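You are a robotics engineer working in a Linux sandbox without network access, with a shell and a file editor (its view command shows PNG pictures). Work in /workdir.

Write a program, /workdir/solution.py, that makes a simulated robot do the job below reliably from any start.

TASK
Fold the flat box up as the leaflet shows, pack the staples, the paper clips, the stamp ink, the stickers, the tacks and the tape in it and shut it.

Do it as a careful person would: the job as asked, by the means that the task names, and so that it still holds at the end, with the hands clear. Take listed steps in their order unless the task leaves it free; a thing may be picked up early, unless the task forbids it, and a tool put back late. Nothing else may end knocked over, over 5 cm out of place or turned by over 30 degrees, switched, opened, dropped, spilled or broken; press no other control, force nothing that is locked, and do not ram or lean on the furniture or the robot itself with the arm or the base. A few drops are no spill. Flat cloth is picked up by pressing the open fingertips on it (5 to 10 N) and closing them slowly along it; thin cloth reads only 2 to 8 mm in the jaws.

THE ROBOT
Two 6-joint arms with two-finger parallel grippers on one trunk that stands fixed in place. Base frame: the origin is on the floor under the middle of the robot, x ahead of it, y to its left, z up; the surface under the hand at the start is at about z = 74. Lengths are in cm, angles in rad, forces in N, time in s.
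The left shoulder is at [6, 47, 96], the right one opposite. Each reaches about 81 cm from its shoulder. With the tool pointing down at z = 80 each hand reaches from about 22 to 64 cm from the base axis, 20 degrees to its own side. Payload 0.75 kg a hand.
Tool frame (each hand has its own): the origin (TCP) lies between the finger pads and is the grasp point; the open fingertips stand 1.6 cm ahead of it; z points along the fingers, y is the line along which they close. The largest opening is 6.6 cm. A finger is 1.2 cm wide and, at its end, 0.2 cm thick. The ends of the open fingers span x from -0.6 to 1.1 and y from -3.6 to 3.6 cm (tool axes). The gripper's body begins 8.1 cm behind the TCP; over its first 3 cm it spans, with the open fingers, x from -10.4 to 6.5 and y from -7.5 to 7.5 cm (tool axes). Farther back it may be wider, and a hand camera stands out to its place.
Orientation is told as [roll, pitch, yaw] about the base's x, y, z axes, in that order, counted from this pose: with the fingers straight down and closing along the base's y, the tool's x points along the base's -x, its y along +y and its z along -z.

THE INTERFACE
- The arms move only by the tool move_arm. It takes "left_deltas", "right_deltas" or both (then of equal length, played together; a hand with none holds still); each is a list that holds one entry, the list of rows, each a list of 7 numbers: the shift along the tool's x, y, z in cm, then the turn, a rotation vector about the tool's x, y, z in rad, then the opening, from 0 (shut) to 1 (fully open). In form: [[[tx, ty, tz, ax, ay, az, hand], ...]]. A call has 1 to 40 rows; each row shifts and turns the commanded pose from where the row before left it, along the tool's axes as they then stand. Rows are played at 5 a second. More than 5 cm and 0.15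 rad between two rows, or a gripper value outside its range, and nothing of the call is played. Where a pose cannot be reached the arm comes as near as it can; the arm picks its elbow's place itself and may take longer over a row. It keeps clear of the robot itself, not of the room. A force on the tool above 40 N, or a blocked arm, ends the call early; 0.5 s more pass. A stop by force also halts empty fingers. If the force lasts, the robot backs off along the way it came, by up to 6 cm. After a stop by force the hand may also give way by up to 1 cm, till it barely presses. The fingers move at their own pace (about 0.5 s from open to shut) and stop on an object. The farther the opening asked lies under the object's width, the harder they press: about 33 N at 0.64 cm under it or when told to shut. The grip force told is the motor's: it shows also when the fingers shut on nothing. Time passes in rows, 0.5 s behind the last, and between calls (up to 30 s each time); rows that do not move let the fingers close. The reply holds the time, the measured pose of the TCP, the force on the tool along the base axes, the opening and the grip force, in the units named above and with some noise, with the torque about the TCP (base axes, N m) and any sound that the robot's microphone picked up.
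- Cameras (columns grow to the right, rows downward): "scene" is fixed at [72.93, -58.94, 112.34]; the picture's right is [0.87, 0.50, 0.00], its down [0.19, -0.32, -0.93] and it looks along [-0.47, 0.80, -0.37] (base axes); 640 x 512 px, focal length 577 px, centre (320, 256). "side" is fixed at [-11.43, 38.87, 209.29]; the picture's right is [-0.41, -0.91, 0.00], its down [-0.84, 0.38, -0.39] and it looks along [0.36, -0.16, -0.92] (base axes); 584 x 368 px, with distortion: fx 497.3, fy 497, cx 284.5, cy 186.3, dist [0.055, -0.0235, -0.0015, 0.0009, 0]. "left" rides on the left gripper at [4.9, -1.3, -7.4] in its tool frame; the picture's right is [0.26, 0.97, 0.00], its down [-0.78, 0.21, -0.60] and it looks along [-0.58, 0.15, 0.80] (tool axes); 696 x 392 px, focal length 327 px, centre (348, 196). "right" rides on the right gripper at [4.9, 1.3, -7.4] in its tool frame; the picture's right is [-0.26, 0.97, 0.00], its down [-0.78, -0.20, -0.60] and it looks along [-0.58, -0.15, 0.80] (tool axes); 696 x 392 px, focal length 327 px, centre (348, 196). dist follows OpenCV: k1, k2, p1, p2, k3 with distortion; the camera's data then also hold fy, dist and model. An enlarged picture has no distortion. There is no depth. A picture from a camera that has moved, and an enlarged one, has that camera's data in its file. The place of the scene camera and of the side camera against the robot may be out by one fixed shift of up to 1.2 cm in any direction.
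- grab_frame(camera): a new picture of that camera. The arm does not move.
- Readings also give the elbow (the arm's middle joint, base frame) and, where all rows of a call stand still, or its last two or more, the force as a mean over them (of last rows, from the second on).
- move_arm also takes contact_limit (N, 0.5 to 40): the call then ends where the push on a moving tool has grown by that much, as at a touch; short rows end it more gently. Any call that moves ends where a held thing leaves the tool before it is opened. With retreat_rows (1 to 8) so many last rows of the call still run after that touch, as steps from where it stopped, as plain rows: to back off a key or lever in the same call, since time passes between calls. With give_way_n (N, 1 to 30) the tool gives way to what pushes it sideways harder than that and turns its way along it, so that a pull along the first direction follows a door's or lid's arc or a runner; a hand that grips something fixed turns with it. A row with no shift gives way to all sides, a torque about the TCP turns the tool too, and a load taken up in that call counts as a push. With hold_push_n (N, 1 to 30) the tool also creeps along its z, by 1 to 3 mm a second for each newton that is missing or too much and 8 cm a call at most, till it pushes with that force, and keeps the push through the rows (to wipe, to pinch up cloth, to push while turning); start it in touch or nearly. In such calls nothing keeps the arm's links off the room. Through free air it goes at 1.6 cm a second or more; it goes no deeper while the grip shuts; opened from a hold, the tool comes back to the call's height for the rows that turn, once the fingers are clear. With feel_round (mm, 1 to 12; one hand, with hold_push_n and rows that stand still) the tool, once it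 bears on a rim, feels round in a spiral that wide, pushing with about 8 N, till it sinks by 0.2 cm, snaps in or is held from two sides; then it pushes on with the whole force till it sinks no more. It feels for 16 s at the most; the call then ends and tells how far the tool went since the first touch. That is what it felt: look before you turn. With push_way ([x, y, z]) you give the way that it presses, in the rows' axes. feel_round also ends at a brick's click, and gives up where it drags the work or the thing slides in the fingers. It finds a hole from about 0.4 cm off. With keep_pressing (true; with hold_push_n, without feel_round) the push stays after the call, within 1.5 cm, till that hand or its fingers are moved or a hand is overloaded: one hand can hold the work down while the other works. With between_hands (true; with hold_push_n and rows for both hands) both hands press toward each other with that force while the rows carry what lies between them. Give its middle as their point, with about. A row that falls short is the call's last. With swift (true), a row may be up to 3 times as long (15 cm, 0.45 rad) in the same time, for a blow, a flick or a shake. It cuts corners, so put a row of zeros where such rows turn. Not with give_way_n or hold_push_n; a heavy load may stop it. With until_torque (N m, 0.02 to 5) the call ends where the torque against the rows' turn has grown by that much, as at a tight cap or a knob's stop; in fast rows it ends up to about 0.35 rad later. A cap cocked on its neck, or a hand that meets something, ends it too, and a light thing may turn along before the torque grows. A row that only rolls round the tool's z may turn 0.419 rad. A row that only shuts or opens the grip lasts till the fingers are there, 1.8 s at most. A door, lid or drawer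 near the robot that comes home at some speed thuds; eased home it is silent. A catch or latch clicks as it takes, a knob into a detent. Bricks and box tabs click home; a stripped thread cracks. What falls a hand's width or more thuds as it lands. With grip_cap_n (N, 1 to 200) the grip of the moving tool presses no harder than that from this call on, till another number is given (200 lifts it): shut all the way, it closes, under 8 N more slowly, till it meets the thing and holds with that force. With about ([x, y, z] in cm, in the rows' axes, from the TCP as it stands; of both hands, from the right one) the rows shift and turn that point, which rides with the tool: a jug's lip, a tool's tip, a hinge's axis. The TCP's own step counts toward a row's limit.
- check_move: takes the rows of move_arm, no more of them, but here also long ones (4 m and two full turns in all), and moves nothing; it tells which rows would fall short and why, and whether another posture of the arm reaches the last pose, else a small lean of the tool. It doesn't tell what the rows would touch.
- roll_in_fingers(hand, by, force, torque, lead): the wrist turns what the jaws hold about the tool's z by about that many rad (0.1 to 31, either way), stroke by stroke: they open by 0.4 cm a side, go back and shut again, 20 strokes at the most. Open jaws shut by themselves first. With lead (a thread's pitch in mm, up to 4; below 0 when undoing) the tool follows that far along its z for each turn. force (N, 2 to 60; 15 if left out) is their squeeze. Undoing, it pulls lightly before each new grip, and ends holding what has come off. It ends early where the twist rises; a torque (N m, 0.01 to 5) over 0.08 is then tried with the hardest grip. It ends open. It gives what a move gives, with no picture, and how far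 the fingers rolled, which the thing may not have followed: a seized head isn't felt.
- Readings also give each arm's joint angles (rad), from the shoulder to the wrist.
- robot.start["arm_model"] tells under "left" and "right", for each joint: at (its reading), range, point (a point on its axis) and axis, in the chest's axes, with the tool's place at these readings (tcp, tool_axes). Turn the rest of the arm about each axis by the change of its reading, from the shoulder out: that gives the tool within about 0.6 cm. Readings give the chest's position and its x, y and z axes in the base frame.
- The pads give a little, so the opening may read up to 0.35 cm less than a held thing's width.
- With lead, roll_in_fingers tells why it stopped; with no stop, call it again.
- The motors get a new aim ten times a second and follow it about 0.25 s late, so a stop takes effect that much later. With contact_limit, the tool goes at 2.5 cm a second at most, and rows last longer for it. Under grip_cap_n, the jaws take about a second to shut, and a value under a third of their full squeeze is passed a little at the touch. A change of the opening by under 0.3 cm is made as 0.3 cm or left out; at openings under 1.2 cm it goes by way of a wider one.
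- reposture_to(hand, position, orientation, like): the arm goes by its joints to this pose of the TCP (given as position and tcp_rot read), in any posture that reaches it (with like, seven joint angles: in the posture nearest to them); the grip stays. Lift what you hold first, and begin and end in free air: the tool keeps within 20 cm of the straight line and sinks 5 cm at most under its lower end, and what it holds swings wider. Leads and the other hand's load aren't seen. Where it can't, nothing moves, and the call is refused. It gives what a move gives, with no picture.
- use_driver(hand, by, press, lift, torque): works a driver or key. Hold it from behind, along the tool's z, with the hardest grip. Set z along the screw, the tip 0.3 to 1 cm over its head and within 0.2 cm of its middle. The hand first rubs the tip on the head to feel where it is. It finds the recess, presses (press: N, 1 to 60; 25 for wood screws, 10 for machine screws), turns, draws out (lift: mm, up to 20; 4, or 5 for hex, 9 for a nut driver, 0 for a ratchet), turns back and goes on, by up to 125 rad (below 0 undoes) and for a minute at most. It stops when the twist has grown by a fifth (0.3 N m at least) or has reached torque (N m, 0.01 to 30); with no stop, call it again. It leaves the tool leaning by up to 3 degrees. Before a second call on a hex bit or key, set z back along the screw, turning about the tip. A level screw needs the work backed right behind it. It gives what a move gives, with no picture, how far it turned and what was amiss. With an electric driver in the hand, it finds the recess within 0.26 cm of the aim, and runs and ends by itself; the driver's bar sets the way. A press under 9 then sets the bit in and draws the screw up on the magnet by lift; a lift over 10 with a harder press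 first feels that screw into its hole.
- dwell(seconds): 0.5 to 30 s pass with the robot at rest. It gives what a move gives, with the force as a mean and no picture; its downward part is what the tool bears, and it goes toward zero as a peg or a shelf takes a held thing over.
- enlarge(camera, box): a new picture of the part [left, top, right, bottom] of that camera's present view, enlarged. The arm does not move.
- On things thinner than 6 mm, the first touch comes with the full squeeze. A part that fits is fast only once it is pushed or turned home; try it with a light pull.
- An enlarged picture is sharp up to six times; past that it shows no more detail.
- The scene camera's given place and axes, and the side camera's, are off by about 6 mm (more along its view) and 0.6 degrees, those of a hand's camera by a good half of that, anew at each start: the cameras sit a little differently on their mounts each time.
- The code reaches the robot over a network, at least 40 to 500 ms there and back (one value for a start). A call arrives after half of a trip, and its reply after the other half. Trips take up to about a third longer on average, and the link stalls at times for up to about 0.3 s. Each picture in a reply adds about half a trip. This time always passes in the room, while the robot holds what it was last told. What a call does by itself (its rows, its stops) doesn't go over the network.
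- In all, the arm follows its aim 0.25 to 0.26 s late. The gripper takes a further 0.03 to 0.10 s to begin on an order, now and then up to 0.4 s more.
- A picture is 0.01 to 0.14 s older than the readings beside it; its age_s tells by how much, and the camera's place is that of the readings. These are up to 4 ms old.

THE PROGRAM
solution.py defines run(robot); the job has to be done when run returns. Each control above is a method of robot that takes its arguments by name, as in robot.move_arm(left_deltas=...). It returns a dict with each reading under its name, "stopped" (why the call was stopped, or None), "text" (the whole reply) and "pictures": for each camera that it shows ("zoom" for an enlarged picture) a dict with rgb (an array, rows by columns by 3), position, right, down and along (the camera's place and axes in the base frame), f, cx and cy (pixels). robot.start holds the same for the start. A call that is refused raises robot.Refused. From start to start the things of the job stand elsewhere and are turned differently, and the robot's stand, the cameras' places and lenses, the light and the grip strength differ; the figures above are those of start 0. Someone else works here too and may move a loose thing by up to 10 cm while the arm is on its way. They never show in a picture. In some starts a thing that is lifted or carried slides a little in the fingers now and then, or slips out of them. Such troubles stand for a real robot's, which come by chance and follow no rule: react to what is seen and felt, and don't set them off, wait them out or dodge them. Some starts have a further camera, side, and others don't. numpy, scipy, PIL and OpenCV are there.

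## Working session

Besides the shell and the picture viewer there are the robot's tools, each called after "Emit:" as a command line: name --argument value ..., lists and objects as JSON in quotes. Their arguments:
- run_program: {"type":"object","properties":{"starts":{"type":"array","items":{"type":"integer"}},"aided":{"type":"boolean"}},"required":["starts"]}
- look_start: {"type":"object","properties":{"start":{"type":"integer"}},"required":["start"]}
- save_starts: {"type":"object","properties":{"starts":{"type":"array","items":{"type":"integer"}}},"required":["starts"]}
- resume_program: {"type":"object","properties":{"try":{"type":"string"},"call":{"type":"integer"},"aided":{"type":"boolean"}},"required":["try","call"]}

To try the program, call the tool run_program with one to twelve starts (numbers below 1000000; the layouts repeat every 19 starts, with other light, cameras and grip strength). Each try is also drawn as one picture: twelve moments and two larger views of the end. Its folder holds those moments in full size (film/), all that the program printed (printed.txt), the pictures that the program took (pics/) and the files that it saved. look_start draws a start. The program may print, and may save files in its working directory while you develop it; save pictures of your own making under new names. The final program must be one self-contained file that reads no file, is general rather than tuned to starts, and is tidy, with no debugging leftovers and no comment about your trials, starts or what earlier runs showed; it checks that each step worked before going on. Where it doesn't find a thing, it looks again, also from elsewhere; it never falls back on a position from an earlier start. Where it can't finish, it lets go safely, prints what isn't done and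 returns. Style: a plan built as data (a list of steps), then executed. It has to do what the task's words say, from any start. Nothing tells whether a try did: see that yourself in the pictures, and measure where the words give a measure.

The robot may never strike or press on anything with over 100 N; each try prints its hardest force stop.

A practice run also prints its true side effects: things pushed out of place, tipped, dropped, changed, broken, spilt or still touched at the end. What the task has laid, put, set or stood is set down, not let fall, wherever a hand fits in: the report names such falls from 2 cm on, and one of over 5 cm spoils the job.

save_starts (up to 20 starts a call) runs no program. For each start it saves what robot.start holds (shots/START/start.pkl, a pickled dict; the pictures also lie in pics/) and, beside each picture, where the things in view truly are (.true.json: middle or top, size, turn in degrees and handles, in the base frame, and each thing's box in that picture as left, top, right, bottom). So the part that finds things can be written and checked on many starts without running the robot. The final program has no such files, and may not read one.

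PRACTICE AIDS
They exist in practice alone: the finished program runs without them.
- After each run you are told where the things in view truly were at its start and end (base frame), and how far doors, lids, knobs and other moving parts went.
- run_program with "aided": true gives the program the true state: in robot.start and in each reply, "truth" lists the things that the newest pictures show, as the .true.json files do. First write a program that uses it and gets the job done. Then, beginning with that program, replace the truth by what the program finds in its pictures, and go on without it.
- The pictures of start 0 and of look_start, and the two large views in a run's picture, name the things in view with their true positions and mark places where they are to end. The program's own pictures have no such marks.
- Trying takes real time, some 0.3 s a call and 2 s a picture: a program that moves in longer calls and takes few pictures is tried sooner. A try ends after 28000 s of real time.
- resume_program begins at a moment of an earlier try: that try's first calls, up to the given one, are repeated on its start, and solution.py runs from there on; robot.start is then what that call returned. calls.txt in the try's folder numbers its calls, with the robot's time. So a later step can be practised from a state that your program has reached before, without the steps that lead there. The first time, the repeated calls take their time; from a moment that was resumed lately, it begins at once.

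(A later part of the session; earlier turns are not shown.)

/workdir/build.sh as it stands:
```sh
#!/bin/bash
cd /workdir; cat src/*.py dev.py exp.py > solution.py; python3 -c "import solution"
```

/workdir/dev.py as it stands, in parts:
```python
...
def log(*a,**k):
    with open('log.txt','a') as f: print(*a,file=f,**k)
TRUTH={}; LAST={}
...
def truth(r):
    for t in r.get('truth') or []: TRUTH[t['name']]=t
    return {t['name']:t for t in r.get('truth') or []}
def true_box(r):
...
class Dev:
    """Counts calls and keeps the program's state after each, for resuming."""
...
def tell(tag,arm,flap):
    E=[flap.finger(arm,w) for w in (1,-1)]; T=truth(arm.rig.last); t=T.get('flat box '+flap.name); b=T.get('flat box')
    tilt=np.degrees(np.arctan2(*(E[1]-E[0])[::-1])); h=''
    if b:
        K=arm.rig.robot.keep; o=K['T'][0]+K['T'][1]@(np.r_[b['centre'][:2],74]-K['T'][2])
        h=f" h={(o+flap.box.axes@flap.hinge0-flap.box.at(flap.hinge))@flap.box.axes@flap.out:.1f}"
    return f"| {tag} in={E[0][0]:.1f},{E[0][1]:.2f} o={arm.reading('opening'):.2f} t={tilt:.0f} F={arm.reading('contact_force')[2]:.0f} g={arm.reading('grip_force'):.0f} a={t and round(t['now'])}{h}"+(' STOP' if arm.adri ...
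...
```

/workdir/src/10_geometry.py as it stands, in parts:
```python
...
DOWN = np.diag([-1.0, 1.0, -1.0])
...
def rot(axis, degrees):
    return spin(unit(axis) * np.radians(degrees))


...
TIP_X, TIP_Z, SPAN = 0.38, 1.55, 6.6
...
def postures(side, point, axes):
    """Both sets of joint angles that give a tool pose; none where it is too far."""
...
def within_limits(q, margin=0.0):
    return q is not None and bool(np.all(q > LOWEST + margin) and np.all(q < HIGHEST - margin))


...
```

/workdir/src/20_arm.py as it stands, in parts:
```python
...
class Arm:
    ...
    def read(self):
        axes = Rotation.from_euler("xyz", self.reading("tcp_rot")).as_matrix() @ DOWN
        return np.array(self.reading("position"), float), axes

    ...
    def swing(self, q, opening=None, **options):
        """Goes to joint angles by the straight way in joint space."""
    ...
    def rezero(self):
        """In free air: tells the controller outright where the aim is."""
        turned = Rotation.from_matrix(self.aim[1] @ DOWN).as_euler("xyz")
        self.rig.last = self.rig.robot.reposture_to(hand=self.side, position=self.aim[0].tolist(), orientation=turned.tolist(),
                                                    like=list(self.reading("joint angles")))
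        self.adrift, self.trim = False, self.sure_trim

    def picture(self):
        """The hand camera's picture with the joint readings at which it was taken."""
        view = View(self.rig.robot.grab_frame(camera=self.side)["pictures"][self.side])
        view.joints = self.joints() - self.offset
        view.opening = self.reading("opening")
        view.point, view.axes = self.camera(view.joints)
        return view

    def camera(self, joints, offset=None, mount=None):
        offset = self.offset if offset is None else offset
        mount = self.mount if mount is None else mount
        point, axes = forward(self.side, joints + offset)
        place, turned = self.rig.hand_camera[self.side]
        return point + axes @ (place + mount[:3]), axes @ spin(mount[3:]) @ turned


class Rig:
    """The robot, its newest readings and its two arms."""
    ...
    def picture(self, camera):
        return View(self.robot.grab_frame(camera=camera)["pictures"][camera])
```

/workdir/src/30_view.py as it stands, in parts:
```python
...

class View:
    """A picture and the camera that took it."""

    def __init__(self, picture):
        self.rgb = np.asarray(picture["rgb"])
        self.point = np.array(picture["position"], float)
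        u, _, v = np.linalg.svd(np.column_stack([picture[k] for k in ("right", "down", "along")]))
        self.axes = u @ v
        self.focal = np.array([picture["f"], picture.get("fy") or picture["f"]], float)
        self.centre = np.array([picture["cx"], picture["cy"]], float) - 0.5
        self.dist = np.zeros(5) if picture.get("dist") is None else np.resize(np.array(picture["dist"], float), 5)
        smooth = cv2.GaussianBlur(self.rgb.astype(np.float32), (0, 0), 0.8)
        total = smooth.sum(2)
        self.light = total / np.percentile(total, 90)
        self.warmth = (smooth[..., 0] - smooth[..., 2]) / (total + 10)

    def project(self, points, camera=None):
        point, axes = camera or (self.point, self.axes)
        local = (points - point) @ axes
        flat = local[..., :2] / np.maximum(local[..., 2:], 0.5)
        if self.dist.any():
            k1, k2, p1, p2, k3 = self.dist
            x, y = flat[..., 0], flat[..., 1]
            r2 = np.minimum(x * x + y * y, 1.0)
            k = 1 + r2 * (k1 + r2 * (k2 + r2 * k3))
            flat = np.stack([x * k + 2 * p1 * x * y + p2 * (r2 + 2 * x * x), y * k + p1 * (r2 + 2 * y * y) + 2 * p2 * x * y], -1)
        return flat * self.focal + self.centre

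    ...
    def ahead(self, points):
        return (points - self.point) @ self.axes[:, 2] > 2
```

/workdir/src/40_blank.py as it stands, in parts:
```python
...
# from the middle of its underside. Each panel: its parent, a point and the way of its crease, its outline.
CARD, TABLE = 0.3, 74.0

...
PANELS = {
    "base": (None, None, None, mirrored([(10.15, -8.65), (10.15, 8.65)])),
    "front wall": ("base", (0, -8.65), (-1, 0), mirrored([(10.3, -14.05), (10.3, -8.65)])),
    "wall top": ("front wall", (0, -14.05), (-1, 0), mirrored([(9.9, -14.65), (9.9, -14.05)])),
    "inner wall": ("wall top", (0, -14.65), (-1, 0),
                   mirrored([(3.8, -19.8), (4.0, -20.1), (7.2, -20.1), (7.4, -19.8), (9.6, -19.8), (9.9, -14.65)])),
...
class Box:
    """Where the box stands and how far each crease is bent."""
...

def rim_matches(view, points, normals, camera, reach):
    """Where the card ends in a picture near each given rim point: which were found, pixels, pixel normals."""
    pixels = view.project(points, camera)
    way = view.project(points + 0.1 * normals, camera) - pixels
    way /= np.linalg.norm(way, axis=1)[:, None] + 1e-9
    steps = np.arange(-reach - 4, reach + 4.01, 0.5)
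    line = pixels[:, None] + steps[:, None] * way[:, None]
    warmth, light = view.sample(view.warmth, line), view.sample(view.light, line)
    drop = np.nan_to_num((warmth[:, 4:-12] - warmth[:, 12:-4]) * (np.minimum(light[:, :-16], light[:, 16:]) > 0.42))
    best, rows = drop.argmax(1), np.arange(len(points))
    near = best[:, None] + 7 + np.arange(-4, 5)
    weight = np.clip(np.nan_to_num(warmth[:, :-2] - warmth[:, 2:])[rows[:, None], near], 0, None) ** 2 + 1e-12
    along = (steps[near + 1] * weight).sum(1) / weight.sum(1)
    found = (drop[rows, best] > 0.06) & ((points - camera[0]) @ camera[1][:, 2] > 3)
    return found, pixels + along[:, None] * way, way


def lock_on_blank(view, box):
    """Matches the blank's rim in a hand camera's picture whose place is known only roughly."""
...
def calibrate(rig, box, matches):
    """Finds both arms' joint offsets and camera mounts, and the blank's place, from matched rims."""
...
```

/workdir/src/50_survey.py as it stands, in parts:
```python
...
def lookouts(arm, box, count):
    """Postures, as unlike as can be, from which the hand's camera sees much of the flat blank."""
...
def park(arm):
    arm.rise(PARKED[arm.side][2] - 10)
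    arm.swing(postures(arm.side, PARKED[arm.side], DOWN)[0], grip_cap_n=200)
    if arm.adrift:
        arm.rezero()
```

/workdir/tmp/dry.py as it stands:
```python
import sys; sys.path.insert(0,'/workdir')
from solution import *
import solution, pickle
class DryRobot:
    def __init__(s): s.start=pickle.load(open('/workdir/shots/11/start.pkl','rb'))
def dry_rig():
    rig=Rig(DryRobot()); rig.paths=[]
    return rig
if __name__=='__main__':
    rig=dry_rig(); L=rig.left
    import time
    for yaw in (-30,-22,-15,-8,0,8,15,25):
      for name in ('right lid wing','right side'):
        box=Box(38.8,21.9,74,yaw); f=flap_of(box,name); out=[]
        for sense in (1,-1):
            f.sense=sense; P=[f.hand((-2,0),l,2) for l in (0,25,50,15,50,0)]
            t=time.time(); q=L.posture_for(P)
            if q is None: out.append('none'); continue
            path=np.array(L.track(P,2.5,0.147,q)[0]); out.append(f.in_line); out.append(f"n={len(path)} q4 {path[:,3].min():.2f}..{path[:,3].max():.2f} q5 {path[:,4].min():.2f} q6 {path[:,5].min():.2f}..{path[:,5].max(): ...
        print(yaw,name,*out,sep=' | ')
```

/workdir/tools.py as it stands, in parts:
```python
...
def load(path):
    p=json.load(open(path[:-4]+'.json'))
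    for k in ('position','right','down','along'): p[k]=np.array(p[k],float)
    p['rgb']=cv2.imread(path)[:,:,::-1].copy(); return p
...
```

```bash
cd /workdir; cat runs/085_start11/solution.py | sed -n '/^def run(robot)/,$p'; echo -----074; sed -n '/^def run(robot)/,$p' runs/074_start11/solution.py;  echo -----083; sed -n '/^def run(robot)/,$p' runs/083_start11/solution.py; ls runs | tail -30; ls shots/0 shots/0/pics
```

```text
def run(robot):
    rig,box=resume(robot,'083',483); L,R=rig.left,rig.right; sync(rig); log(box.origin,box.yaw,box.bend); z0=box.origin[2]
    R.begin([on_side(box,-1,7),on_side(box,-1)],3.5,z0+14); R.move(on_side(box,-1,7),on_side(box,-1)); R.grip(0); say('== held',R,box)
    s=1
    sense=min((1,-1),key=lambda k:L.effort([on_wing(box,s,a,k) for a in (0,30,70)]))
    path=[on_wing(box,s,a,sense) for a in range(0,71,10)]
    top=(path[0][0]-5*path[0][1][:,2],path[0][1])
    L.begin([top,*path],3.5,z0+12); L.move(top,path[0]); L.grip(0); say('wing',L,box)
    L.move(*path); L.hold(4); say('held',L,box)
    L.move(*path[::-1][1:5]); L.grip(3.5); p,ax=path[3]; L.move((p-6*ax[:,2],ax)); say('== off',L,box); sync(rig)
    u,sense=2,1
    first=behind_lid(box,8,0,40,u,sense); out=(first[0]+box.axes@[0,3.5,0.3],first[1])
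    A=[behind_lid(box,*s,u,sense) for s in ((8,0,40),(18,2,40),(30,4,35),(46,8,25),(62,12,15),(78,16,10),(88,22,10),(90,34,10))]
    L.begin([out,*A],0,z0+16); L.move(out)
    L.move(*A); say('A',L,box); zoom(rig,'scene',box.at(0,0,8),22); L.hold(4)
    L.move(*A[::-1][1:5]); L.shift(box.axes@[0,4,4]); say('== stands',L,box)
    zoom(rig,'scene',box.at(0,0,10),22)
    R.grip(3.5); R.move(on_side(box,-1,7)); say('== let go',R,box); sync(rig)
    rs=min((1,-1),key=lambda k:R.effort([from_front(box,(-11,5),k),from_front(box,(-7,7),k)]))
    R.begin([from_front(box,(-11,5),rs)],0,z0+10); R.move(from_front(box,(-11,5),rs)); R.settle(); R.move(from_front(box,(-9.1,3.5),rs)); say('brace',R,box)
    B=((45,20),(55,35),(70,42),(85,50),(90,58),(90,68))
    ls=min((1,-1),key=lambda k:L.effort([astride_lid(box,*b,k) for b in B]))
    first=astride_lid(box,40,12,ls); out=(first[0]+box.axes@[0,9,0],first[1])
    B=((40,12),*B); L.begin([out,*[astride_lid(box,*b,ls) for b in B]],SPAN,z0+24); L.move(out); L.settle(); say('behind',L,box)
    L.move(*[astride_lid(box,*b,ls) for b in B]); say('== astride',L,box)
    zoom(rig,'scene',box.at(0,0,6),16)
    R.move(*[from_front(box,p,rs) for p in ((-12,5.5),(-12.5,10),on_flap(68,35))]); R.settle(); say('ready',R,box)
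    for lid,b in ((68,60),(68,75),(69,90),(70,104),(74,104),(78,104)):
        R.move(from_front(box,on_flap(lid,b),rs),step=0.5); say(f'{lid} {b}',R,box)
    zoom(rig,'scene',box.at(0,0,6),16)
    L.move(astride_lid(box,90,81,ls),step=0.4); say('L',L,box)
    R.move(from_front(box,(-12,9),rs)); say('R off',R,box)
    L.move(astride_lid(box,90,93,ls),step=0.4); say('home',L,box); L.hold(3)
    L.move(astride_lid(box,90,50,ls)); L.rise(z0+15); say('== up',L,box); L.hold(8); say('== later',L,box)
    zoom(rig,'scene',box.at(0,0,4),16)
-----074
def run(robot):
    rig,box=resume(robot,'069',232); L,R=rig.left,rig.right; sync(rig); park(R)
    def pose(u,z,gap,lean=0): return (*box.place(by_tip((u,-8.35,z),rot(X,-lean)@frame(-Z,Y))),gap)
    L.move(pose(0,9,3),pose(0,0.8,3)); L.settle(); L.grip(0); L.hold(1); fine('low pinch',L,box)
    L.move(pose(0,0.8,0,12),turn=0.05); fine('lean in',L,box)
    L.move(pose(0,0.8,0,-12),turn=0.05); fine('lean out',L,box)
    L.move(pose(0,0.8,0,0),turn=0.05); L.grip(3); fine('open',L,box); sync(rig)
    L.move(pose(0,3.5,3)); L.grip(0); fine('high pinch',L,box)
    L.push=(-Z*25,0.0); L.move(pose(0,3.4,0)); L.hold(1); fine('push',L,box); L.push=Arm.push
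    L.move(pose(0,3.5,0)); L.move(pose(0,14,0)); fine('lifted',L,box)
    L.move(pose(0,14,0,-35)); fine('tilted',L,box)
    zoom(rig,'scene',box.at(0,-8,14),12)
-----083
def run(robot):
    rig,box=resume(robot,'076',315); L,R=rig.left,rig.right; sync(rig); L.trim=L.sure_trim=np.zeros(6)
    raise_flap(rig,box,'right lid wing',88,164)
    raise_flap(rig,box,'lid flap',50)
    park(L)
    spot=np.array([26.,2.,box.origin[2]])
    for name,(size,slot) in GOODS.items():
        P,yaw=true_good(rig,name)
        ways=[(R.effort([grasp(P,yaw+t,l,6),grasp(P,yaw+t,l)])+abs(l)/10+R.effort([grasp(spot,y2,l,6),grasp(spot,y2,l)]),t,l,y2) for t in (0,180) for l in (0,15,-15) for y2 in (0,180)]
        e,t,l,y2=min(ways); log(name,round(e,1),t,l,y2)
        take(R,P,yaw+t,l,size[1]); say('took',R); put(R,spot,y2,l,size[1],box.origin[2]+9); say('put',R); 
        P,yaw=true_good(rig,name); log(P-spot,yaw); park(R)
        there=box.at(*slot,CARD)
        e,t,l,y2=min((L.effort([grasp(P,yaw+t,l,6),grasp(P,yaw+t,l)])+abs(l)/10+L.effort([grasp(there,box.yaw+y2,l,6),grasp(there,box.yaw+y2,l)]),t,l,y2) for t in (0,180) for l in (0,15,-15) for y2 in (0,180))
        take(L,P,yaw+t,l,size[1]); say('took',L); put(L,there,box.yaw+y2,l,size[1],box.origin[2]+11); say('put',L,box)
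        P,yaw=true_good(rig,name); log(box.axes.T@(P-there),yaw-box.yaw); sync(rig)
    park(L); say('== packed',L,box); zoom(rig,'scene',box.at(0,0,4),16); L.picture()
057_start11
058_start11
059_start11
060_start11
061_start11
062_start11
063_start11
064_start11
065_start11
066_start11
067_start11
068_start11
069_start11
070_start11
071_start11
072_start11
073_start11
074_start11
075_start11
076_start11
077_start11
078_start11
079_start11
080_start11
081_start11
082_start11
083_start11
084_start11
085_start11
086_start11
shots/0:
pics
start.pkl

shots/0/pics:
000_left.json
000_left.png
000_left.true.json
000_right.json
000_right.png
000_right.true.json
000_scene.json
000_scene.png
000_scene.true.json
000_side.json
000_side.png
000_side.true.json
```

View /workdir/start0/pics/000_scene.png

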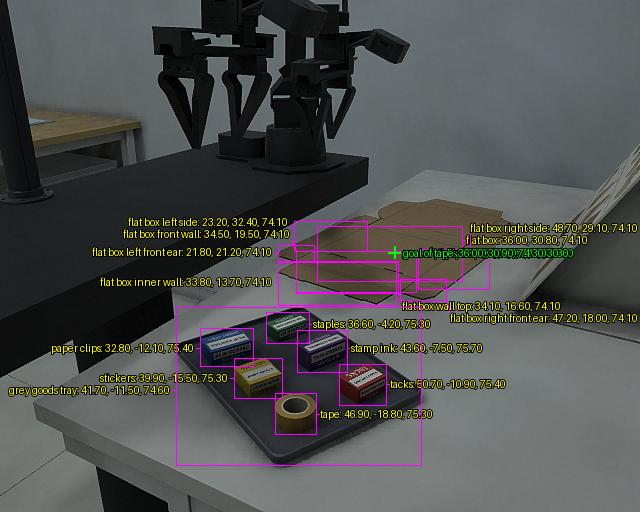

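```bash
cd /workdir; for r in 064 065 066 067 068 069; do echo "--- $r"; sed -n '/^def run(robot)/,$p' runs/${r}_start11/solution.py; done; cut -c1-230 runs/069_start11/log.txt; cut -c1-230 runs/074_start11/log.txt | head -5
```

```text
--- 064
def run(robot):
    rig,box=resume(robot,'063',166); L,R=rig.left,rig.right; sync(rig)
    for s in (-1,1):
        def pose(a,sense=1):
            return box.place(by_tip((s*(10.15+3.6*cos(a)),0,0.15+3.6*sin(a)),rot(Y,s*(90-a))@frame(-Z,sense*X)))
        k=min((1,-1),key=lambda k:L.effort([pose(80,k),pose(100,k)]))
        L.begin([pose(80,k),pose(100,k)],4.5,box.origin[2]+10); L.move(pose(80,k)); L.grip(0)
        L.move(pose(96,k)); say('pushed',L,box); L.hold(3); say('held',L,box); L.move(pose(90,k)); L.grip(4); L.hold(1); say('released',L,box); L.rise(box.origin[2]+10); sync(rig)
        say('== up',L,box)
--- 065
def run(robot):
    rig,box=resume(robot,'064',184); L,R=rig.left,rig.right; sync(rig)
    raise_flap(rig,box,'inner wall',11)
    hold_down(L,box,0,3.5,-X); say('pin',L,box); sync(rig)
    path=roll_path(box,-8,40)
    R.begin(path,0,box.origin[2]+10); say('begin',R,box)
    for k,p in enumerate(path):
        R.move(p,step=1.5)
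        if k==0: R.settle()
        say(f'p{k}',R,box)
        if k in (7,10): zoom(rig,'scene',box.at(0,-9,4),16)
--- 066
def run(robot):
    rig,box=resume(robot,'065',200); L,R=rig.left,rig.right; sync(rig)
    path=roll_path(box,-6,40); log(path[0][1])
    R.begin(path,0,box.origin[2]+10); say('begin',R,box)
    for k,p in enumerate(path):
        R.move(p,step=1.5)
        if k==0: R.settle()
        say(f'p{k}',R,box)
        if k in (7,10): zoom(rig,'scene',box.at(0,-9,4),16)
--- 067
def run(robot):
    rig,box=resume(robot,'066',217); L,R=rig.left,rig.right; sync(rig)
    wall = Flap(box, (-6, -8.65), (0, -1), 5.4); wall.sense=-1; lean=40
    R.push=(-Z*5,0.0)
    place=on_inner_wall(87,142,2.8); gap=(0.6-place[0])/cos(lean)
    R.move(wall.hand(place,-lean,gap/2,gap),step=1.0); say('more',R,box)
    def pose(v,z,gap): return (*box.place(by_tip((7.5,v,z),frame(-Z,k*Y))),gap)
    best=[]
    for k in (1,-1): best.append((L.effort([pose(-6.6,8,6.6),pose(-8.3,2,6.6)]),k)); log(k,best[-1],pose(0,0,0)[1][:,0])
    k=-1
    L.begin([pose(-6.6,8,6.6),pose(-8.3,2,6.6)],SPAN,box.origin[2]+9); say('above',L,box); zoom(rig,'scene',box.at(0,-9,4),16)
    L.move(pose(-6.4,6.5,6.6),pose(-6.4,2.2,6.6)); say('down',L,box)
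    L.move(pose(-7.6,2.0,3.0),step=0.5); say('closing',L,box); L.picture()
    R.push=Arm.push
    R.move(wall.hand(place+[0.3,0.6],-lean,2.5,5.5),wall.hand(place+[4,6],-lean,2.5,5.5)); say('right off',R,box)
    L.move(pose(-8.35,2.0,1.4),step=0.4); say('closing',L,box)
    L.grip(0); say('== shut',L,box); L.picture()
--- 068
def run(robot):
    rig,box=resume(robot,'067',218); L,R=rig.left,rig.right; sync(rig)
    wall = Flap(box, (-6, -8.65), (0, -1), 5.4); wall.sense=-1; lean=40
    place=on_inner_wall(87,142,2.8); k=1
    def pose(v,z,gap): return (*box.place(by_tip((7,v,z),frame(-Z,k*Y))),gap)
    L.begin([pose(-7.6,8,6.6),pose(-8.3,2,6.6)],SPAN,box.origin[2]+9); say('above',L,box);  say('right',R,box)
    L.move(pose(-7.7,6.5,6.6),pose(-7.7,2.2,6.6)); say('down',L,box); zoom(rig,'scene',box.at(0,-9,4),16)
    L.move(pose(-8.1,2.0,3.0),step=0.5); say('closing',L,box); L.picture()
    R.push=Arm.push
    R.move(wall.hand(place+[0.3,0.6],-lean,2.5,5.5),wall.hand(place+[4,6],-lean,2.5,5.5)); say('right off',R,box)
    L.move(pose(-8.35,2.0,1.4),step=0.4); say('closing',L,box)
    L.grip(0); say('== shut',L,box); L.picture()
--- 069
def run(robot):
    rig,box=resume(robot,'068',228); L,R=rig.left,rig.right; sync(rig); k=1
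    def pose(v,z,gap): return (*box.place(by_tip((7,v,z),frame(-Z,k*Y))),gap)
    L.hold(3); say('held',L,box); log(rig.last['text'])
    L.move(pose(-8.35,2.0,4)); say('open',L,box); L.hold(2); say('open',L,box)
    L.move(pose(-8.35,9.0,4)); say('== up',L,box)
    L.move(box.place(by_tip((2,-3,9),rot(X,-25)@frame(-Z,X)))); L.picture(); handzoom(L,box.at(5.6,-8,0.3),4)
#229 held t=482 l tip=[ 7.03 -8.42  2.08] miss=[ 0.2 -0.1  0.1] F=[ 1 -1  1] o=0.81/31 box=37.7,24.6,-2,0 IW=109 FW=90 WT=71 RS=90 LS=90 RBE=84 LBE=85
t: 482.0
left_position: [44.86, 15.72, 77.42]
left_tcp_rot: [0.042, -0.047, -0.127]
left_contact_force: [0.8, -1.0, 0.6]
left_mean force: [0.12, -0.07, 0.38]
left_torque: [0.01, 0.07, 0.01]
left_opening: 0.81
left_grip_force: 31.0
left_joint angles: [0.702, 0.742, 0.0, 1.421, -0.073, 0.965, 0.616]
left_elbow: [24.81, 31.1, 114.09]
right_position: [29.27, 10.98, 82.03]
right_tcp_rot: [-0.648, -0.033, 3.11]
right_contact_force: [2.0, 3.6, -0.7]
right_mean force: [1.48, 3.27, -1.25]
right_torque: [-0.02, 0.04, 0.02]
right_opening: 5.48
right_grip_force: 0.2
right_joint angles: [1.1, 0.791, 0.0, 1.302, -2.56, -0.534, 0.714]
right_elbow: [17.6, -24.3, 112.9]
left joints allow a turn about the tool's z of: [3.665, -2.443]
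chest position: [0.01, -0.01, 96.0]
chest axes: [[1.0, 0.0, 0.0], [0.0, 1.0, 0.0], [0.0, 0.0, 1.0]]
#230 open t=483 l tip=[ 7.03 -8.45  1.98] miss=[ 0.  -0.1 -0. ] F=[-1  1  0] o=4.03/0 box=37.7,24.6,-2,0 WT=70
#231 open t=486 l tip=[ 7.1  -8.48  1.98] miss=[ 0.1 -0.1 -0. ] F=[0 0 1] o=4.03/0 box=37.7,24.6,-2,0 
#232 == up t=487 l tip=[ 6.99 -8.41  8.92] miss=[-0.  -0.1 -0.1] F=[ 0 -1  0] o=4.03/0 box=37.7,24.6,-2,0 
#238 low pinch t=502 l tip=[-0.14 -8.32  0.62] miss=[-0.1  0.  -0.2] F=[-1  1  4] o=0.81/33 box=37.7,24.7,-2,0 FW=90 IW=103 WT=77 RS=89 LS=89 RBE=84 LBE=85
       [89.7, 77.1, 103.3] 
   ## 239: heard: click, click
#239 lean in t=504 l tip=[ 0.17 -8.37  1.58] miss=[ 0.1 -0.   0.8] F=[-1 -1  8] o=1.04/33 box=37.9,24.8,-1,3 IW=101 WT=80 BW=3 >>heard: click, click
       [90.5, 79.6, 100.8] 
```

```bash
cd /workdir; python3 - <<'P'
import json,pickle,numpy as np
for s in range(19):
    S=pickle.load(open(f'shots/{s}/start.pkl','rb'))
    T={}
    for c in S['pictures']:
        for t in json.load(open(f'shots/{s}/pics/000_{c}.true.json')) if isinstance(json.load(open(f'shots/{s}/pics/000_{c}.true.json')),list) else json.load(open(f'shots/{s}/pics/000_{c}.true.json'))['things']:
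            T[t['name']]=t
    sc=S['pictures']['scene']
    print(s,list(S['pictures']),np.round(sc['position']),np.round(sc['along'],2),round(sc['f']),[n for n in T if not n.startswith('flat box ') and n not in ('staples','paper clips','stamp ink','stickers','tacks','tape','flat box','grey goods tray')], np.round(S['chest position'],1), np.round(S['left_position']),np.round(S['right_position']))
print(json.dumps(T['flat box']))
P
```

```text
0 ['scene', 'right', 'left', 'side'] [ 73. -59. 112.] [-0.47  0.8  -0.37] 577 [] [ 0. -0. 96.] [33. 13. 98.] [ 33. -11. 102.]
1 ['scene', 'right', 'left', 'side'] [ 11. -57. 116.] [ 0.34  0.85 -0.4 ] 703 [] [ 0. -0. 96.] [ 32.  16. 104.] [ 28.  -8. 105.]
2 ['scene', 'right', 'left', 'side'] [ 21. -73. 124.] [ 0.21  0.84 -0.49] 673 [] [ 0.  0. 96.] [ 34.  10. 102.] [ 40. -36.  97.]
3 ['scene', 'right', 'left', 'side'] [  66. -107.  114.] [-0.33  0.91 -0.26] 703 [] [ 0.  0. 96.] [ 29.   4. 104.] [ 36. -31.  99.]
4 ['scene', 'right', 'left', 'side'] [ 64. -65. 109.] [-0.45  0.84 -0.32] 604 [] [ 0.  0. 96.] [ 33.  11. 103.] [ 38. -17.  98.]
5 ['scene', 'right', 'left', 'side'] [  69. -114.  110.] [-0.29  0.93 -0.2 ] 703 [] [ 0.  0. 96.] [35.  3. 97.] [ 47. -35.  98.]
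6 ['scene', 'right', 'left', 'side'] [ 17. -63. 105.] [ 0.26  0.93 -0.25] 703 [] [ 0.  0. 96.] [39. 29. 98.] [35. -7. 99.]
7 ['scene', 'right', 'left', 'side'] [-14.   1. 147.] [ 0.43  0.03 -0.9 ] 287 [] [ 0. -0. 96.] [29. -1. 94.] [ 28. -36. 102.]
8 ['scene', 'right', 'left', 'side'] [ 52. -60. 103.] [-0.28  0.93 -0.24] 670 [] [ 0. -0. 96.] [36. 26. 98.] [ 40. -12.  96.]
9 ['scene', 'right', 'left', 'side'] [ 46. -64. 103.] [-0.24  0.95 -0.23] 703 [] [ 0. -0. 96.] [ 36.  21. 101.] [ 35.  -6. 102.]
10 ['scene', 'right', 'left', 'side'] [ 66. -90. 136.] [-0.3   0.83 -0.47] 703 [] [ 0. -0. 96.] [39. 23. 98.] [ 34. -11.  99.]
11 ['scene', 'right', 'left', 'side'] [-28. -41. 118.] [ 0.75  0.54 -0.38] 662 [] [ 0. -0. 96.] [ 28.   8. 106.] [ 37. -20. 100.]
12 ['scene', 'right', 'left', 'side'] [ 27. -65. 125.] [ 0.07  0.86 -0.51] 656 [] [-0. -0. 96.] [34.  9. 98.] [ 37. -20.  99.]
13 ['scene', 'right', 'left', 'side'] [   1. -105.  113.] [ 0.44  0.87 -0.21] 703 [] [ 0.  0. 96.] [ 31.  17. 106.] [ 33. -71. 103.]
14 ['scene', 'right', 'left', 'side'] [ 56. -59. 118.] [-0.34  0.82 -0.45] 629 [] [ 0. -0. 96.] [36. 21. 99.] [ 28.  -9. 106.]
15 ['scene', 'right', 'left', 'side'] [ 50. -63. 107.] [-0.29  0.9  -0.31] 680 [] [-0. -0. 96.] [37. 20. 97.] [ 27. -12. 106.]
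16 ['scene', 'right', 'left', 'side'] [ 38. -96. 125.] [-0.07  0.93 -0.37] 703 [] [-0. -0. 96.] [46. 31. 97.] [34. -8. 99.]
17 ['scene', 'right', 'left', 'side'] [-13.   1. 148.] [ 0.55  0.1  -0.83] 281 [] [ 0. -0. 96.] [ 35.  23. 107.] [ 27. -10. 106.]
18 ['scene', 'right', 'left', 'side'] [  3.  88. 103.] [ 0.56 -0.79 -0.24] 703 [] [ 0. -0. 96.] [ 27.   9. 106.] [ 40. -27. 101.]
{"name": "flat box", "centre": [47.1, 18.3, 74.1], "size": [20.3, 17.3, 0.3], "yaw": -6.0, "tilt": 0, "foot_top_z": [74.0, 74.3], "box": [225, 186, 314, 272]}
```

```bash
cd /workdir; cat > tmp/ov.py <<'P'
import sys; sys.path.insert(0,'/workdir/tmp')
from dry import *
rig=dry_rig()
for side,xy in (('left',(28,32)),('left',(34,12)),('right',(30,-12)),('right',(40,-28))):
  for z in (106,110,114):
    for pitch in (10,20,30):
        axes=rot(Y,pitch)@DOWN; p=np.array([*xy,z],float)
        q=postures(side,p,axes)
        pl,tu=rig.hand_camera[side]; c=p+axes@pl; A=axes@tu
        def hit(u,v):
            d=A@[(u-348)/327,(v-196)/327,1]; return np.round((c+d*(74-c[2])/d[2])[:2]).astype(int)
        print(side,xy,z,pitch,q and np.round(q[0],2),q and within_limits(q[0],0.1),hit(348,0),hit(348,280),hit(348,391),hit(0,196),hit(695,196))
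P
python3 tmp/ov.py; grep -h leaflet runs/*/printed.txt | head -3; ls runs/086_start11; python3 - <<'P'
import json,glob
for f in glob.glob('/workdir/runs/0[0-4]*/*.json')+glob.glob('/workdir/runs/*/truth*')[:3]: print(f)
P
```

```text
left (28, 32) 106 10 [ 0.53 -0.21  1.81  0.09  1.69  0.54] True [21 32] [58 41] [86 49] [54 -7] [32 87]
left (28, 32) 106 20 [ 0.48 -0.11  1.74  0.16  1.82  0.5 ] True [16 32] [50 40] [69 45] [46 -3] [27 86]
left (28, 32) 106 30 [ 0.44 -0.02  1.68  0.23  1.95  0.47] True [ 9 32] [42 40] [58 43] [40 -1] [21 87]
left (28, 32) 110 10 [ 0.53 -0.21  1.67  0.09  1.82  0.55] True [21 32] [62 42] [92 50] [ 57 -11] [33 92]
left (28, 32) 110 20 [ 0.48 -0.11  1.61  0.17  1.95  0.52] True [14 32] [52 41] [73 47] [48 -7] [27 92]
left (28, 32) 110 30 [ 0.44 -0.02  1.55  0.25  2.08  0.51] True [ 7 32] [44 40] [61 44] [41 -4] [20 93]
left (28, 32) 114 10 [ 0.53 -0.18  1.52  0.1   1.96  0.56] True [21 32] [65 43] [98 52] [ 60 -14] [34 98]
left (28, 32) 114 20 [ 0.48 -0.09  1.45  0.18  2.09  0.55] True [13 32] [54 42] [78 48] [ 50 -10] [27 97]
left (28, 32) 114 30 [ 0.44 -0.01  1.4   0.27  2.21  0.55] False [ 5 32] [45 41] [64 46] [42 -8] [20 99]
left (34, 12) 106 10 [0.84 0.41 1.01 0.13 1.84 0.87] True [27 12] [64 21] [92 29] [ 60 -27] [38 67]
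left (34, 12) 106 20 [0.79 0.51 0.88 0.27 1.99 0.87] True [22 12] [56 20] [75 25] [ 52 -23] [33 66]
left (34, 12) 106 30 [0.74 0.62 0.73 0.42 2.15 0.91] False [15 12] [48 20] [64 23] [ 46 -21] [27 67]
left (34, 12) 110 10 [0.84 0.45 0.8  0.14 2.   0.89] True [27 12] [68 22] [98 30] [ 63 -31] [39 72]
left (34, 12) 110 20 [0.79 0.58 0.62 0.3  2.17 0.93] False [20 12] [58 21] [79 27] [ 54 -27] [33 72]
left (34, 12) 110 30 [0.74 0.75 0.36 0.51 2.37 1.05] False [13 12] [50 20] [67 24] [ 47 -24] [26 73]
left (34, 12) 114 10 [0.84 0.6  0.4  0.17 2.25 0.94] False [27 12] [71 23] [104  32] [ 66 -34] [40 78]
left (34, 12) 114 20 [] [] [19 12] [60 22] [84 28] [ 56 -30] [33 77]
left (34, 12) 114 30 [] [] [11 12] [51 21] [70 26] [ 48 -28] [26 79]
right (30, -12) 106 10 [0.91 0.3  1.18 0.14 1.77 0.93] True [ 23 -12] [ 60 -21] [ 88 -29] [ 34 -67] [56 27]
right (30, -12) 106 20 [0.85 0.38 1.08 0.27 1.9  0.91] True [ 18 -12] [ 52 -20] [ 71 -25] [ 29 -67] [48 23]
right (30, -12) 106 30 [0.8  0.47 0.99 0.41 2.03 0.92] True [ 11 -12] [ 44 -20] [ 60 -23] [ 23 -68] [42 21]
right (30, -12) 110 10 [0.91 0.33 1.   0.15 1.92 0.95] True [ 23 -12] [ 64 -22] [ 94 -30] [ 35 -73] [59 30]
right (30, -12) 110 20 [0.85 0.42 0.89 0.29 2.05 0.96] True [ 17 -12] [ 54 -21] [ 76 -27] [ 29 -72] [50 26]
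right (30, -12) 110 30 [0.8  0.51 0.79 0.45 2.17 1.  ] False [  9 -12] [ 46 -20] [ 63 -24] [ 22 -73] [43 24]
right (30, -12) 114 10 [0.91 0.4  0.75 0.16 2.1  0.98] True [ 23 -12] [ 67 -24] [100 -32] [ 36 -78] [62 34]
right (30, -12) 114 20 [0.85 0.51 0.6  0.33 2.24 1.03] False [ 15 -12] [ 56 -22] [ 80 -28] [ 29 -78] [52 30]
right (30, -12) 114 30 [0.8  0.64 0.42 0.55 2.39 1.15] False [  7 -12] [ 47 -21] [ 66 -26] [ 22 -79] [44 27]
right (40, -28) 106 10 [0.47 0.21 1.31 0.08 1.78 0.48] True [ 33 -28] [ 70 -37] [ 98 -45] [ 44 -83] [66 11]
right (40, -28) 106 20 [0.44 0.32 1.18 0.16 1.96 0.47] True [ 28 -28] [ 62 -36] [ 81 -41] [ 39 -83] [58  7]
right (40, -28) 106 30 [0.41 0.43 1.05 0.24 2.13 0.49] False [ 21 -28] [ 54 -36] [ 70 -39] [ 33 -84] [52  5]
right (40, -28) 110 10 [0.47 0.23 1.15 0.08 1.92 0.49] True [ 33 -28] [ 74 -38] [104 -46] [ 45 -89] [69 14]
right (40, -28) 110 20 [0.44 0.34 1.01 0.17 2.1  0.5 ] False [ 27 -28] [ 64 -37] [ 86 -43] [ 39 -88] [60 10]
right (40, -28) 110 30 [0.41 0.46 0.87 0.26 2.28 0.53] False [ 19 -28] [ 56 -36] [ 73 -40] [ 32 -89] [53  8]
right (40, -28) 114 10 [0.47 0.27 0.94 0.09 2.08 0.51] True [ 33 -28] [ 77 -40] [110 -48] [ 46 -94] [72 18]
right (40, -28) 114 20 [0.44 0.41 0.77 0.19 2.28 0.54] False [ 25 -28] [ 66 -38] [ 90 -44] [ 39 -94] [62 14]
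right (40, -28) 114 30 [0.41 0.55 0.58 0.33 2.48 0.62] False [ 17 -28] [ 57 -37] [ 76 -42] [ 32 -95] [54 11]
calls.txt
film
film.png
log.txt
pics
printed.txt
solution.py
states.pkl
strain.txt
/workdir/runs/045_start7/probe.json
```

```bash
cd /workdir; python3 - <<'P'
import re
s=open('src/30_view.py').read()
s=s.replace('''    def project(self, points''','''        self.plain = np.percentile(self.warmth[self.light > 0.55], 20)

    @property
    def card(self):
        """For each pixel: 1 where it shows card, -1 where it shows something pale, 0 where it is too dark or too gaudy to tell."""
        warm = self.warmth - self.plain
        return np.clip((warm - 0.065) / 0.035, -1, 1) * np.clip((self.light - 0.25) / 0.1, 0, 1) * (warm < 0.26)

    def from_above(self, image, height=TABLE):
        """A picture laid out on the grid of the table."""
        points = np.dstack([*GRID, np.full(GRID[0].shape, height)])
        pixels = np.where(self.ahead(points)[..., None], self.project(points), -9).astype(np.float32)
        return cv2.remap(cv2.blur(image.astype(np.float32), (3, 3)), pixels, None, cv2.INTER_LINEAR)

    def project(self, points''').replace('''self.warmth = (smooth[..., 0] - smooth[..., 2]) / (total + 10)

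''','''self.warmth = (smooth[..., 0] - smooth[..., 2]) / (total + 10)
''').replace('class View:','''TABLE = 74.0
GRID = np.meshgrid(np.arange(-10.0, 100.0), np.arange(-80.0, 100.0), indexing="ij")


class View:''')
open('src/30_view.py','w').write(s)
s=open('src/40_blank.py').read()
s=s.replace('CARD, TABLE = 0.3, 74.0','CARD = 0.3')
s=s.replace('def rim_matches(','''def best_fit(evidence, shapes, yaws, allowed=True):
    """Where on the table's grid, and how turned, flat shapes cover the most of the evidence and border on the least."""
    best = (-np.inf,)
    for yaw in yaws:
        inside = np.zeros((91, 91), np.uint8)
        for shape in shapes:
            corners = np.array(shape) @ rot(Z, yaw)[:2, :2].T + 45
            cv2.fillPoly(inside, [np.int32(corners[:, ::-1] * 16)], 1, shift=4)
        pattern = 2.0 * inside - cv2.dilate(inside, np.ones((9, 9), np.uint8))
        score = cv2.filter2D(evidence, -1, pattern / np.abs(pattern).sum(), borderType=cv2.BORDER_CONSTANT) * allowed
        cell = np.unravel_index(score.argmax(), score.shape)
        best = max(best, (score[cell], GRID[0][cell], GRID[1][cell], yaw))
    return best


def spot_blank(view, near=None):
    """The flat blank as one picture shows it, and how well it fits."""
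    yaws = range(-60, 61, 4) if near is None else near.yaw + np.arange(-12, 13, 3)
    allowed = near is None or np.hypot(GRID[0] - near.origin[0], GRID[1] - near.origin[1]) < 14
    fit, x, y, yaw = best_fit(view.from_above(view.card), [panel[3] for panel in PANELS.values()], yaws, allowed)
    return Box(x, y, TABLE, yaw), fit


def rim_matches(''')
open('src/40_blank.py','w').write(s)
P
cat > exp.py <<'P'
def run(robot):
    pass
P
./build.sh; cat > tmp/t1.py <<'P'
import sys; sys.path.insert(0,'/workdir/tmp')
from dry import *
import json,time
for s in range(19):
    S=pickle.load(open(f'/workdir/shots/{s}/start.pkl','rb')); out=[]
    T=[t for t in (lambda j: j if isinstance(j,list) else j['things'])(json.load(open(f'/workdir/shots/{s}/pics/000_side.true.json'))) if t['name']=='flat box']
    for c in ('left','right','scene','side'):
        t=time.time(); b,f=spot_blank(View(S['pictures'][c])); out.append(f"{c} {f:.2f} {b.origin[0]:.0f},{b.origin[1]:.0f},{b.yaw}")
    print(s,T and (T[0]['centre'][:2],T[0]['yaw']),*out,f'{time.time()-t:.2f}',sep=' | ')
P
python3 tmp/t1.py
```

```text
0 | ([36.0, 30.8], -7.0) | left 0.47 38,32,-16 | right 0.40 80,-50,60 | scene 0.92 34,34,-8 | side 0.63 37,32,-8 | 0.06
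1 | ([38.9, 33.9], -13.0) | left 0.62 39,36,-12 | right 0.45 82,-47,60 | scene 0.88 42,40,-12 | side 0.92 39,33,-12 | 0.06
2 | ([42.9, 16.9], -11.0) | left 0.66 45,17,-12 | right 0.45 83,-65,60 | scene 0.86 44,17,-12 | side 0.63 44,17,-12 | 0.06
3 | ([31.6, 20.8], -1.0) | left 0.58 31,21,0 | right 0.43 77,-61,60 | scene 0.82 32,19,0 | side 0.49 32,22,0 | 0.06
4 | ([30.3, 21.5], 12.0) | left 0.40 30,22,12 | right 0.38 79,-55,60 | scene 0.77 30,23,12 | side 0.37 30,21,12 | 0.06
5 | ([37.8, 17.2], 6.0) | left 0.50 41,19,0 | right 0.41 85,-64,60 | scene 0.90 36,20,4 | side 0.59 36,18,4 | 0.06
6 | ([36.3, 31.0], 19.0) | left 0.37 36,32,20 | right 0.28 76,-54,56 | scene 0.83 37,35,16 | side 0.75 36,30,20 | 0.06
7 | ([26.5, 5.1], 13.0) | left 0.39 27,6,8 | right 0.46 80,-67,60 | scene 0.50 27,6,12 | side 0.63 27,7,12 | 0.06
8 | ([33.1, 28.9], -6.0) | left 0.43 34,30,-4 | right 0.37 81,-49,60 | scene 0.89 33,29,-4 | side 0.70 34,28,-4 | 0.07
9 | ([31.2, 30.9], 18.0) | left 0.31 29,31,20 | right 0.35 80,-49,60 | scene 0.71 31,35,12 | side 0.68 31,31,16 | 0.06
10 | ([38.7, 32.9], 6.0) | left 0.42 37,31,8 | right 0.29 79,-51,60 | scene 0.92 39,36,4 | side 0.61 39,33,4 | 0.06
11 | ([42.7, 23.6], -3.0) | left 0.67 46,24,-4 | right 0.35 81,-57,60 | scene 0.79 43,23,0 | side 0.90 42,25,-4 | 0.06
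12 | ([40.3, 22.2], -16.0) | left 0.55 43,24,-20 | right 0.31 78,-60,60 | scene 0.74 39,25,-16 | side 0.63 40,22,-16 | 0.06
13 | ([52.1, 31.9], 21.0) | left 0.68 57,32,24 | right 0.51 70,-69,-60 | scene 0.85 51,30,20 | side 0.80 52,32,20 | 0.06
14 | ([28.2, 28.9], -18.0) | left 0.34 27,30,-16 | right 0.31 67,-53,60 | scene 0.74 29,32,-16 | side 0.45 28,29,-20 | 0.06
15 | ([31.6, 28.4], -8.0) | left 0.34 30,28,-8 | right 0.43 83,-56,60 | scene 0.86 31,31,-8 | side 0.63 81,-52,60 | 0.06
16 | ([37.1, 32.8], -4.0) | left 0.33 38,34,-8 | right 0.27 81,-63,36 | scene 0.91 35,35,-4 | side 0.61 37,33,-4 | 0.07
17 | ([27.4, 29.0], -6.0) | left 0.41 28,29,-8 | right 0.36 71,-53,60 | scene 0.64 28,31,-8 | side 0.46 28,29,-4 | 0.06
18 | ([47.1, 18.3], -6.0) | left 0.70 48,18,-4 | right 0.38 85,-60,60 | scene 0.93 47,18,-4 | side 0.90 47,19,-4 | 0.06
```

```bash
cd /workdir; cat > exp.py <<'P'
def run(robot):
    D=Dev(robot); rig=Rig(D); D.rig=rig; L,R=rig.left,rig.right; t0=time.time()
    V=[]
    for arm,xy in ((L,(27,30)),(R,(28,-14))):
        arm.swing(postures(arm.side,np.array([*xy,109.]),rot(Y,18)@DOWN)[0],SPAN); arm.rezero()
        V.append((arm,arm.picture())); truth(rig.last)
    box,fit=spot_blank(V[0][1]); tb=true_box(robot.start); log('first',box.origin,box.yaw,round(fit,2),'true',tb.origin,tb.yaw)
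    M=[]; park(R)
    for arm in (L,R):
        for q in lookouts(arm,box,6):
            arm.swing(q,SPAN)
            if arm.adrift: arm.rezero()
            v=arm.picture(); V.append((arm,v)); near,fit=spot_blank(v,box)
            m=lock_on_blank(v,near); M.append((arm,v,m))
            e=calibrate(rig,box,M); log(arm.side[0],round(fit,2),len(m[0]),round(e,2),end=' | ')
        park(arm)
    log()
    for arm in (L,R): log(np.degrees(arm.offset),arm.mount[:3],np.degrees(arm.mount[3:]))
    log('box',box.origin,round(box.yaw,1),'err',box.origin-tb.origin,round(box.yaw-tb.yaw,1),'t',rig.last['t'],round(time.time()-t0))
    pickle.dump(dict(views=[(a.side,v.rgb,v.focal,v.centre,v.joints,a.camera(v.joints)) for a,v in V],box=box.__dict__,true=tb.__dict__,truth=TRUTH,
        arms={a.side:(a.offset,a.mount) for a in (L,R)},cam=rig.hand_camera),open('survey.pkl','wb'))
P
./build.sh
```

```text
(no output)
```

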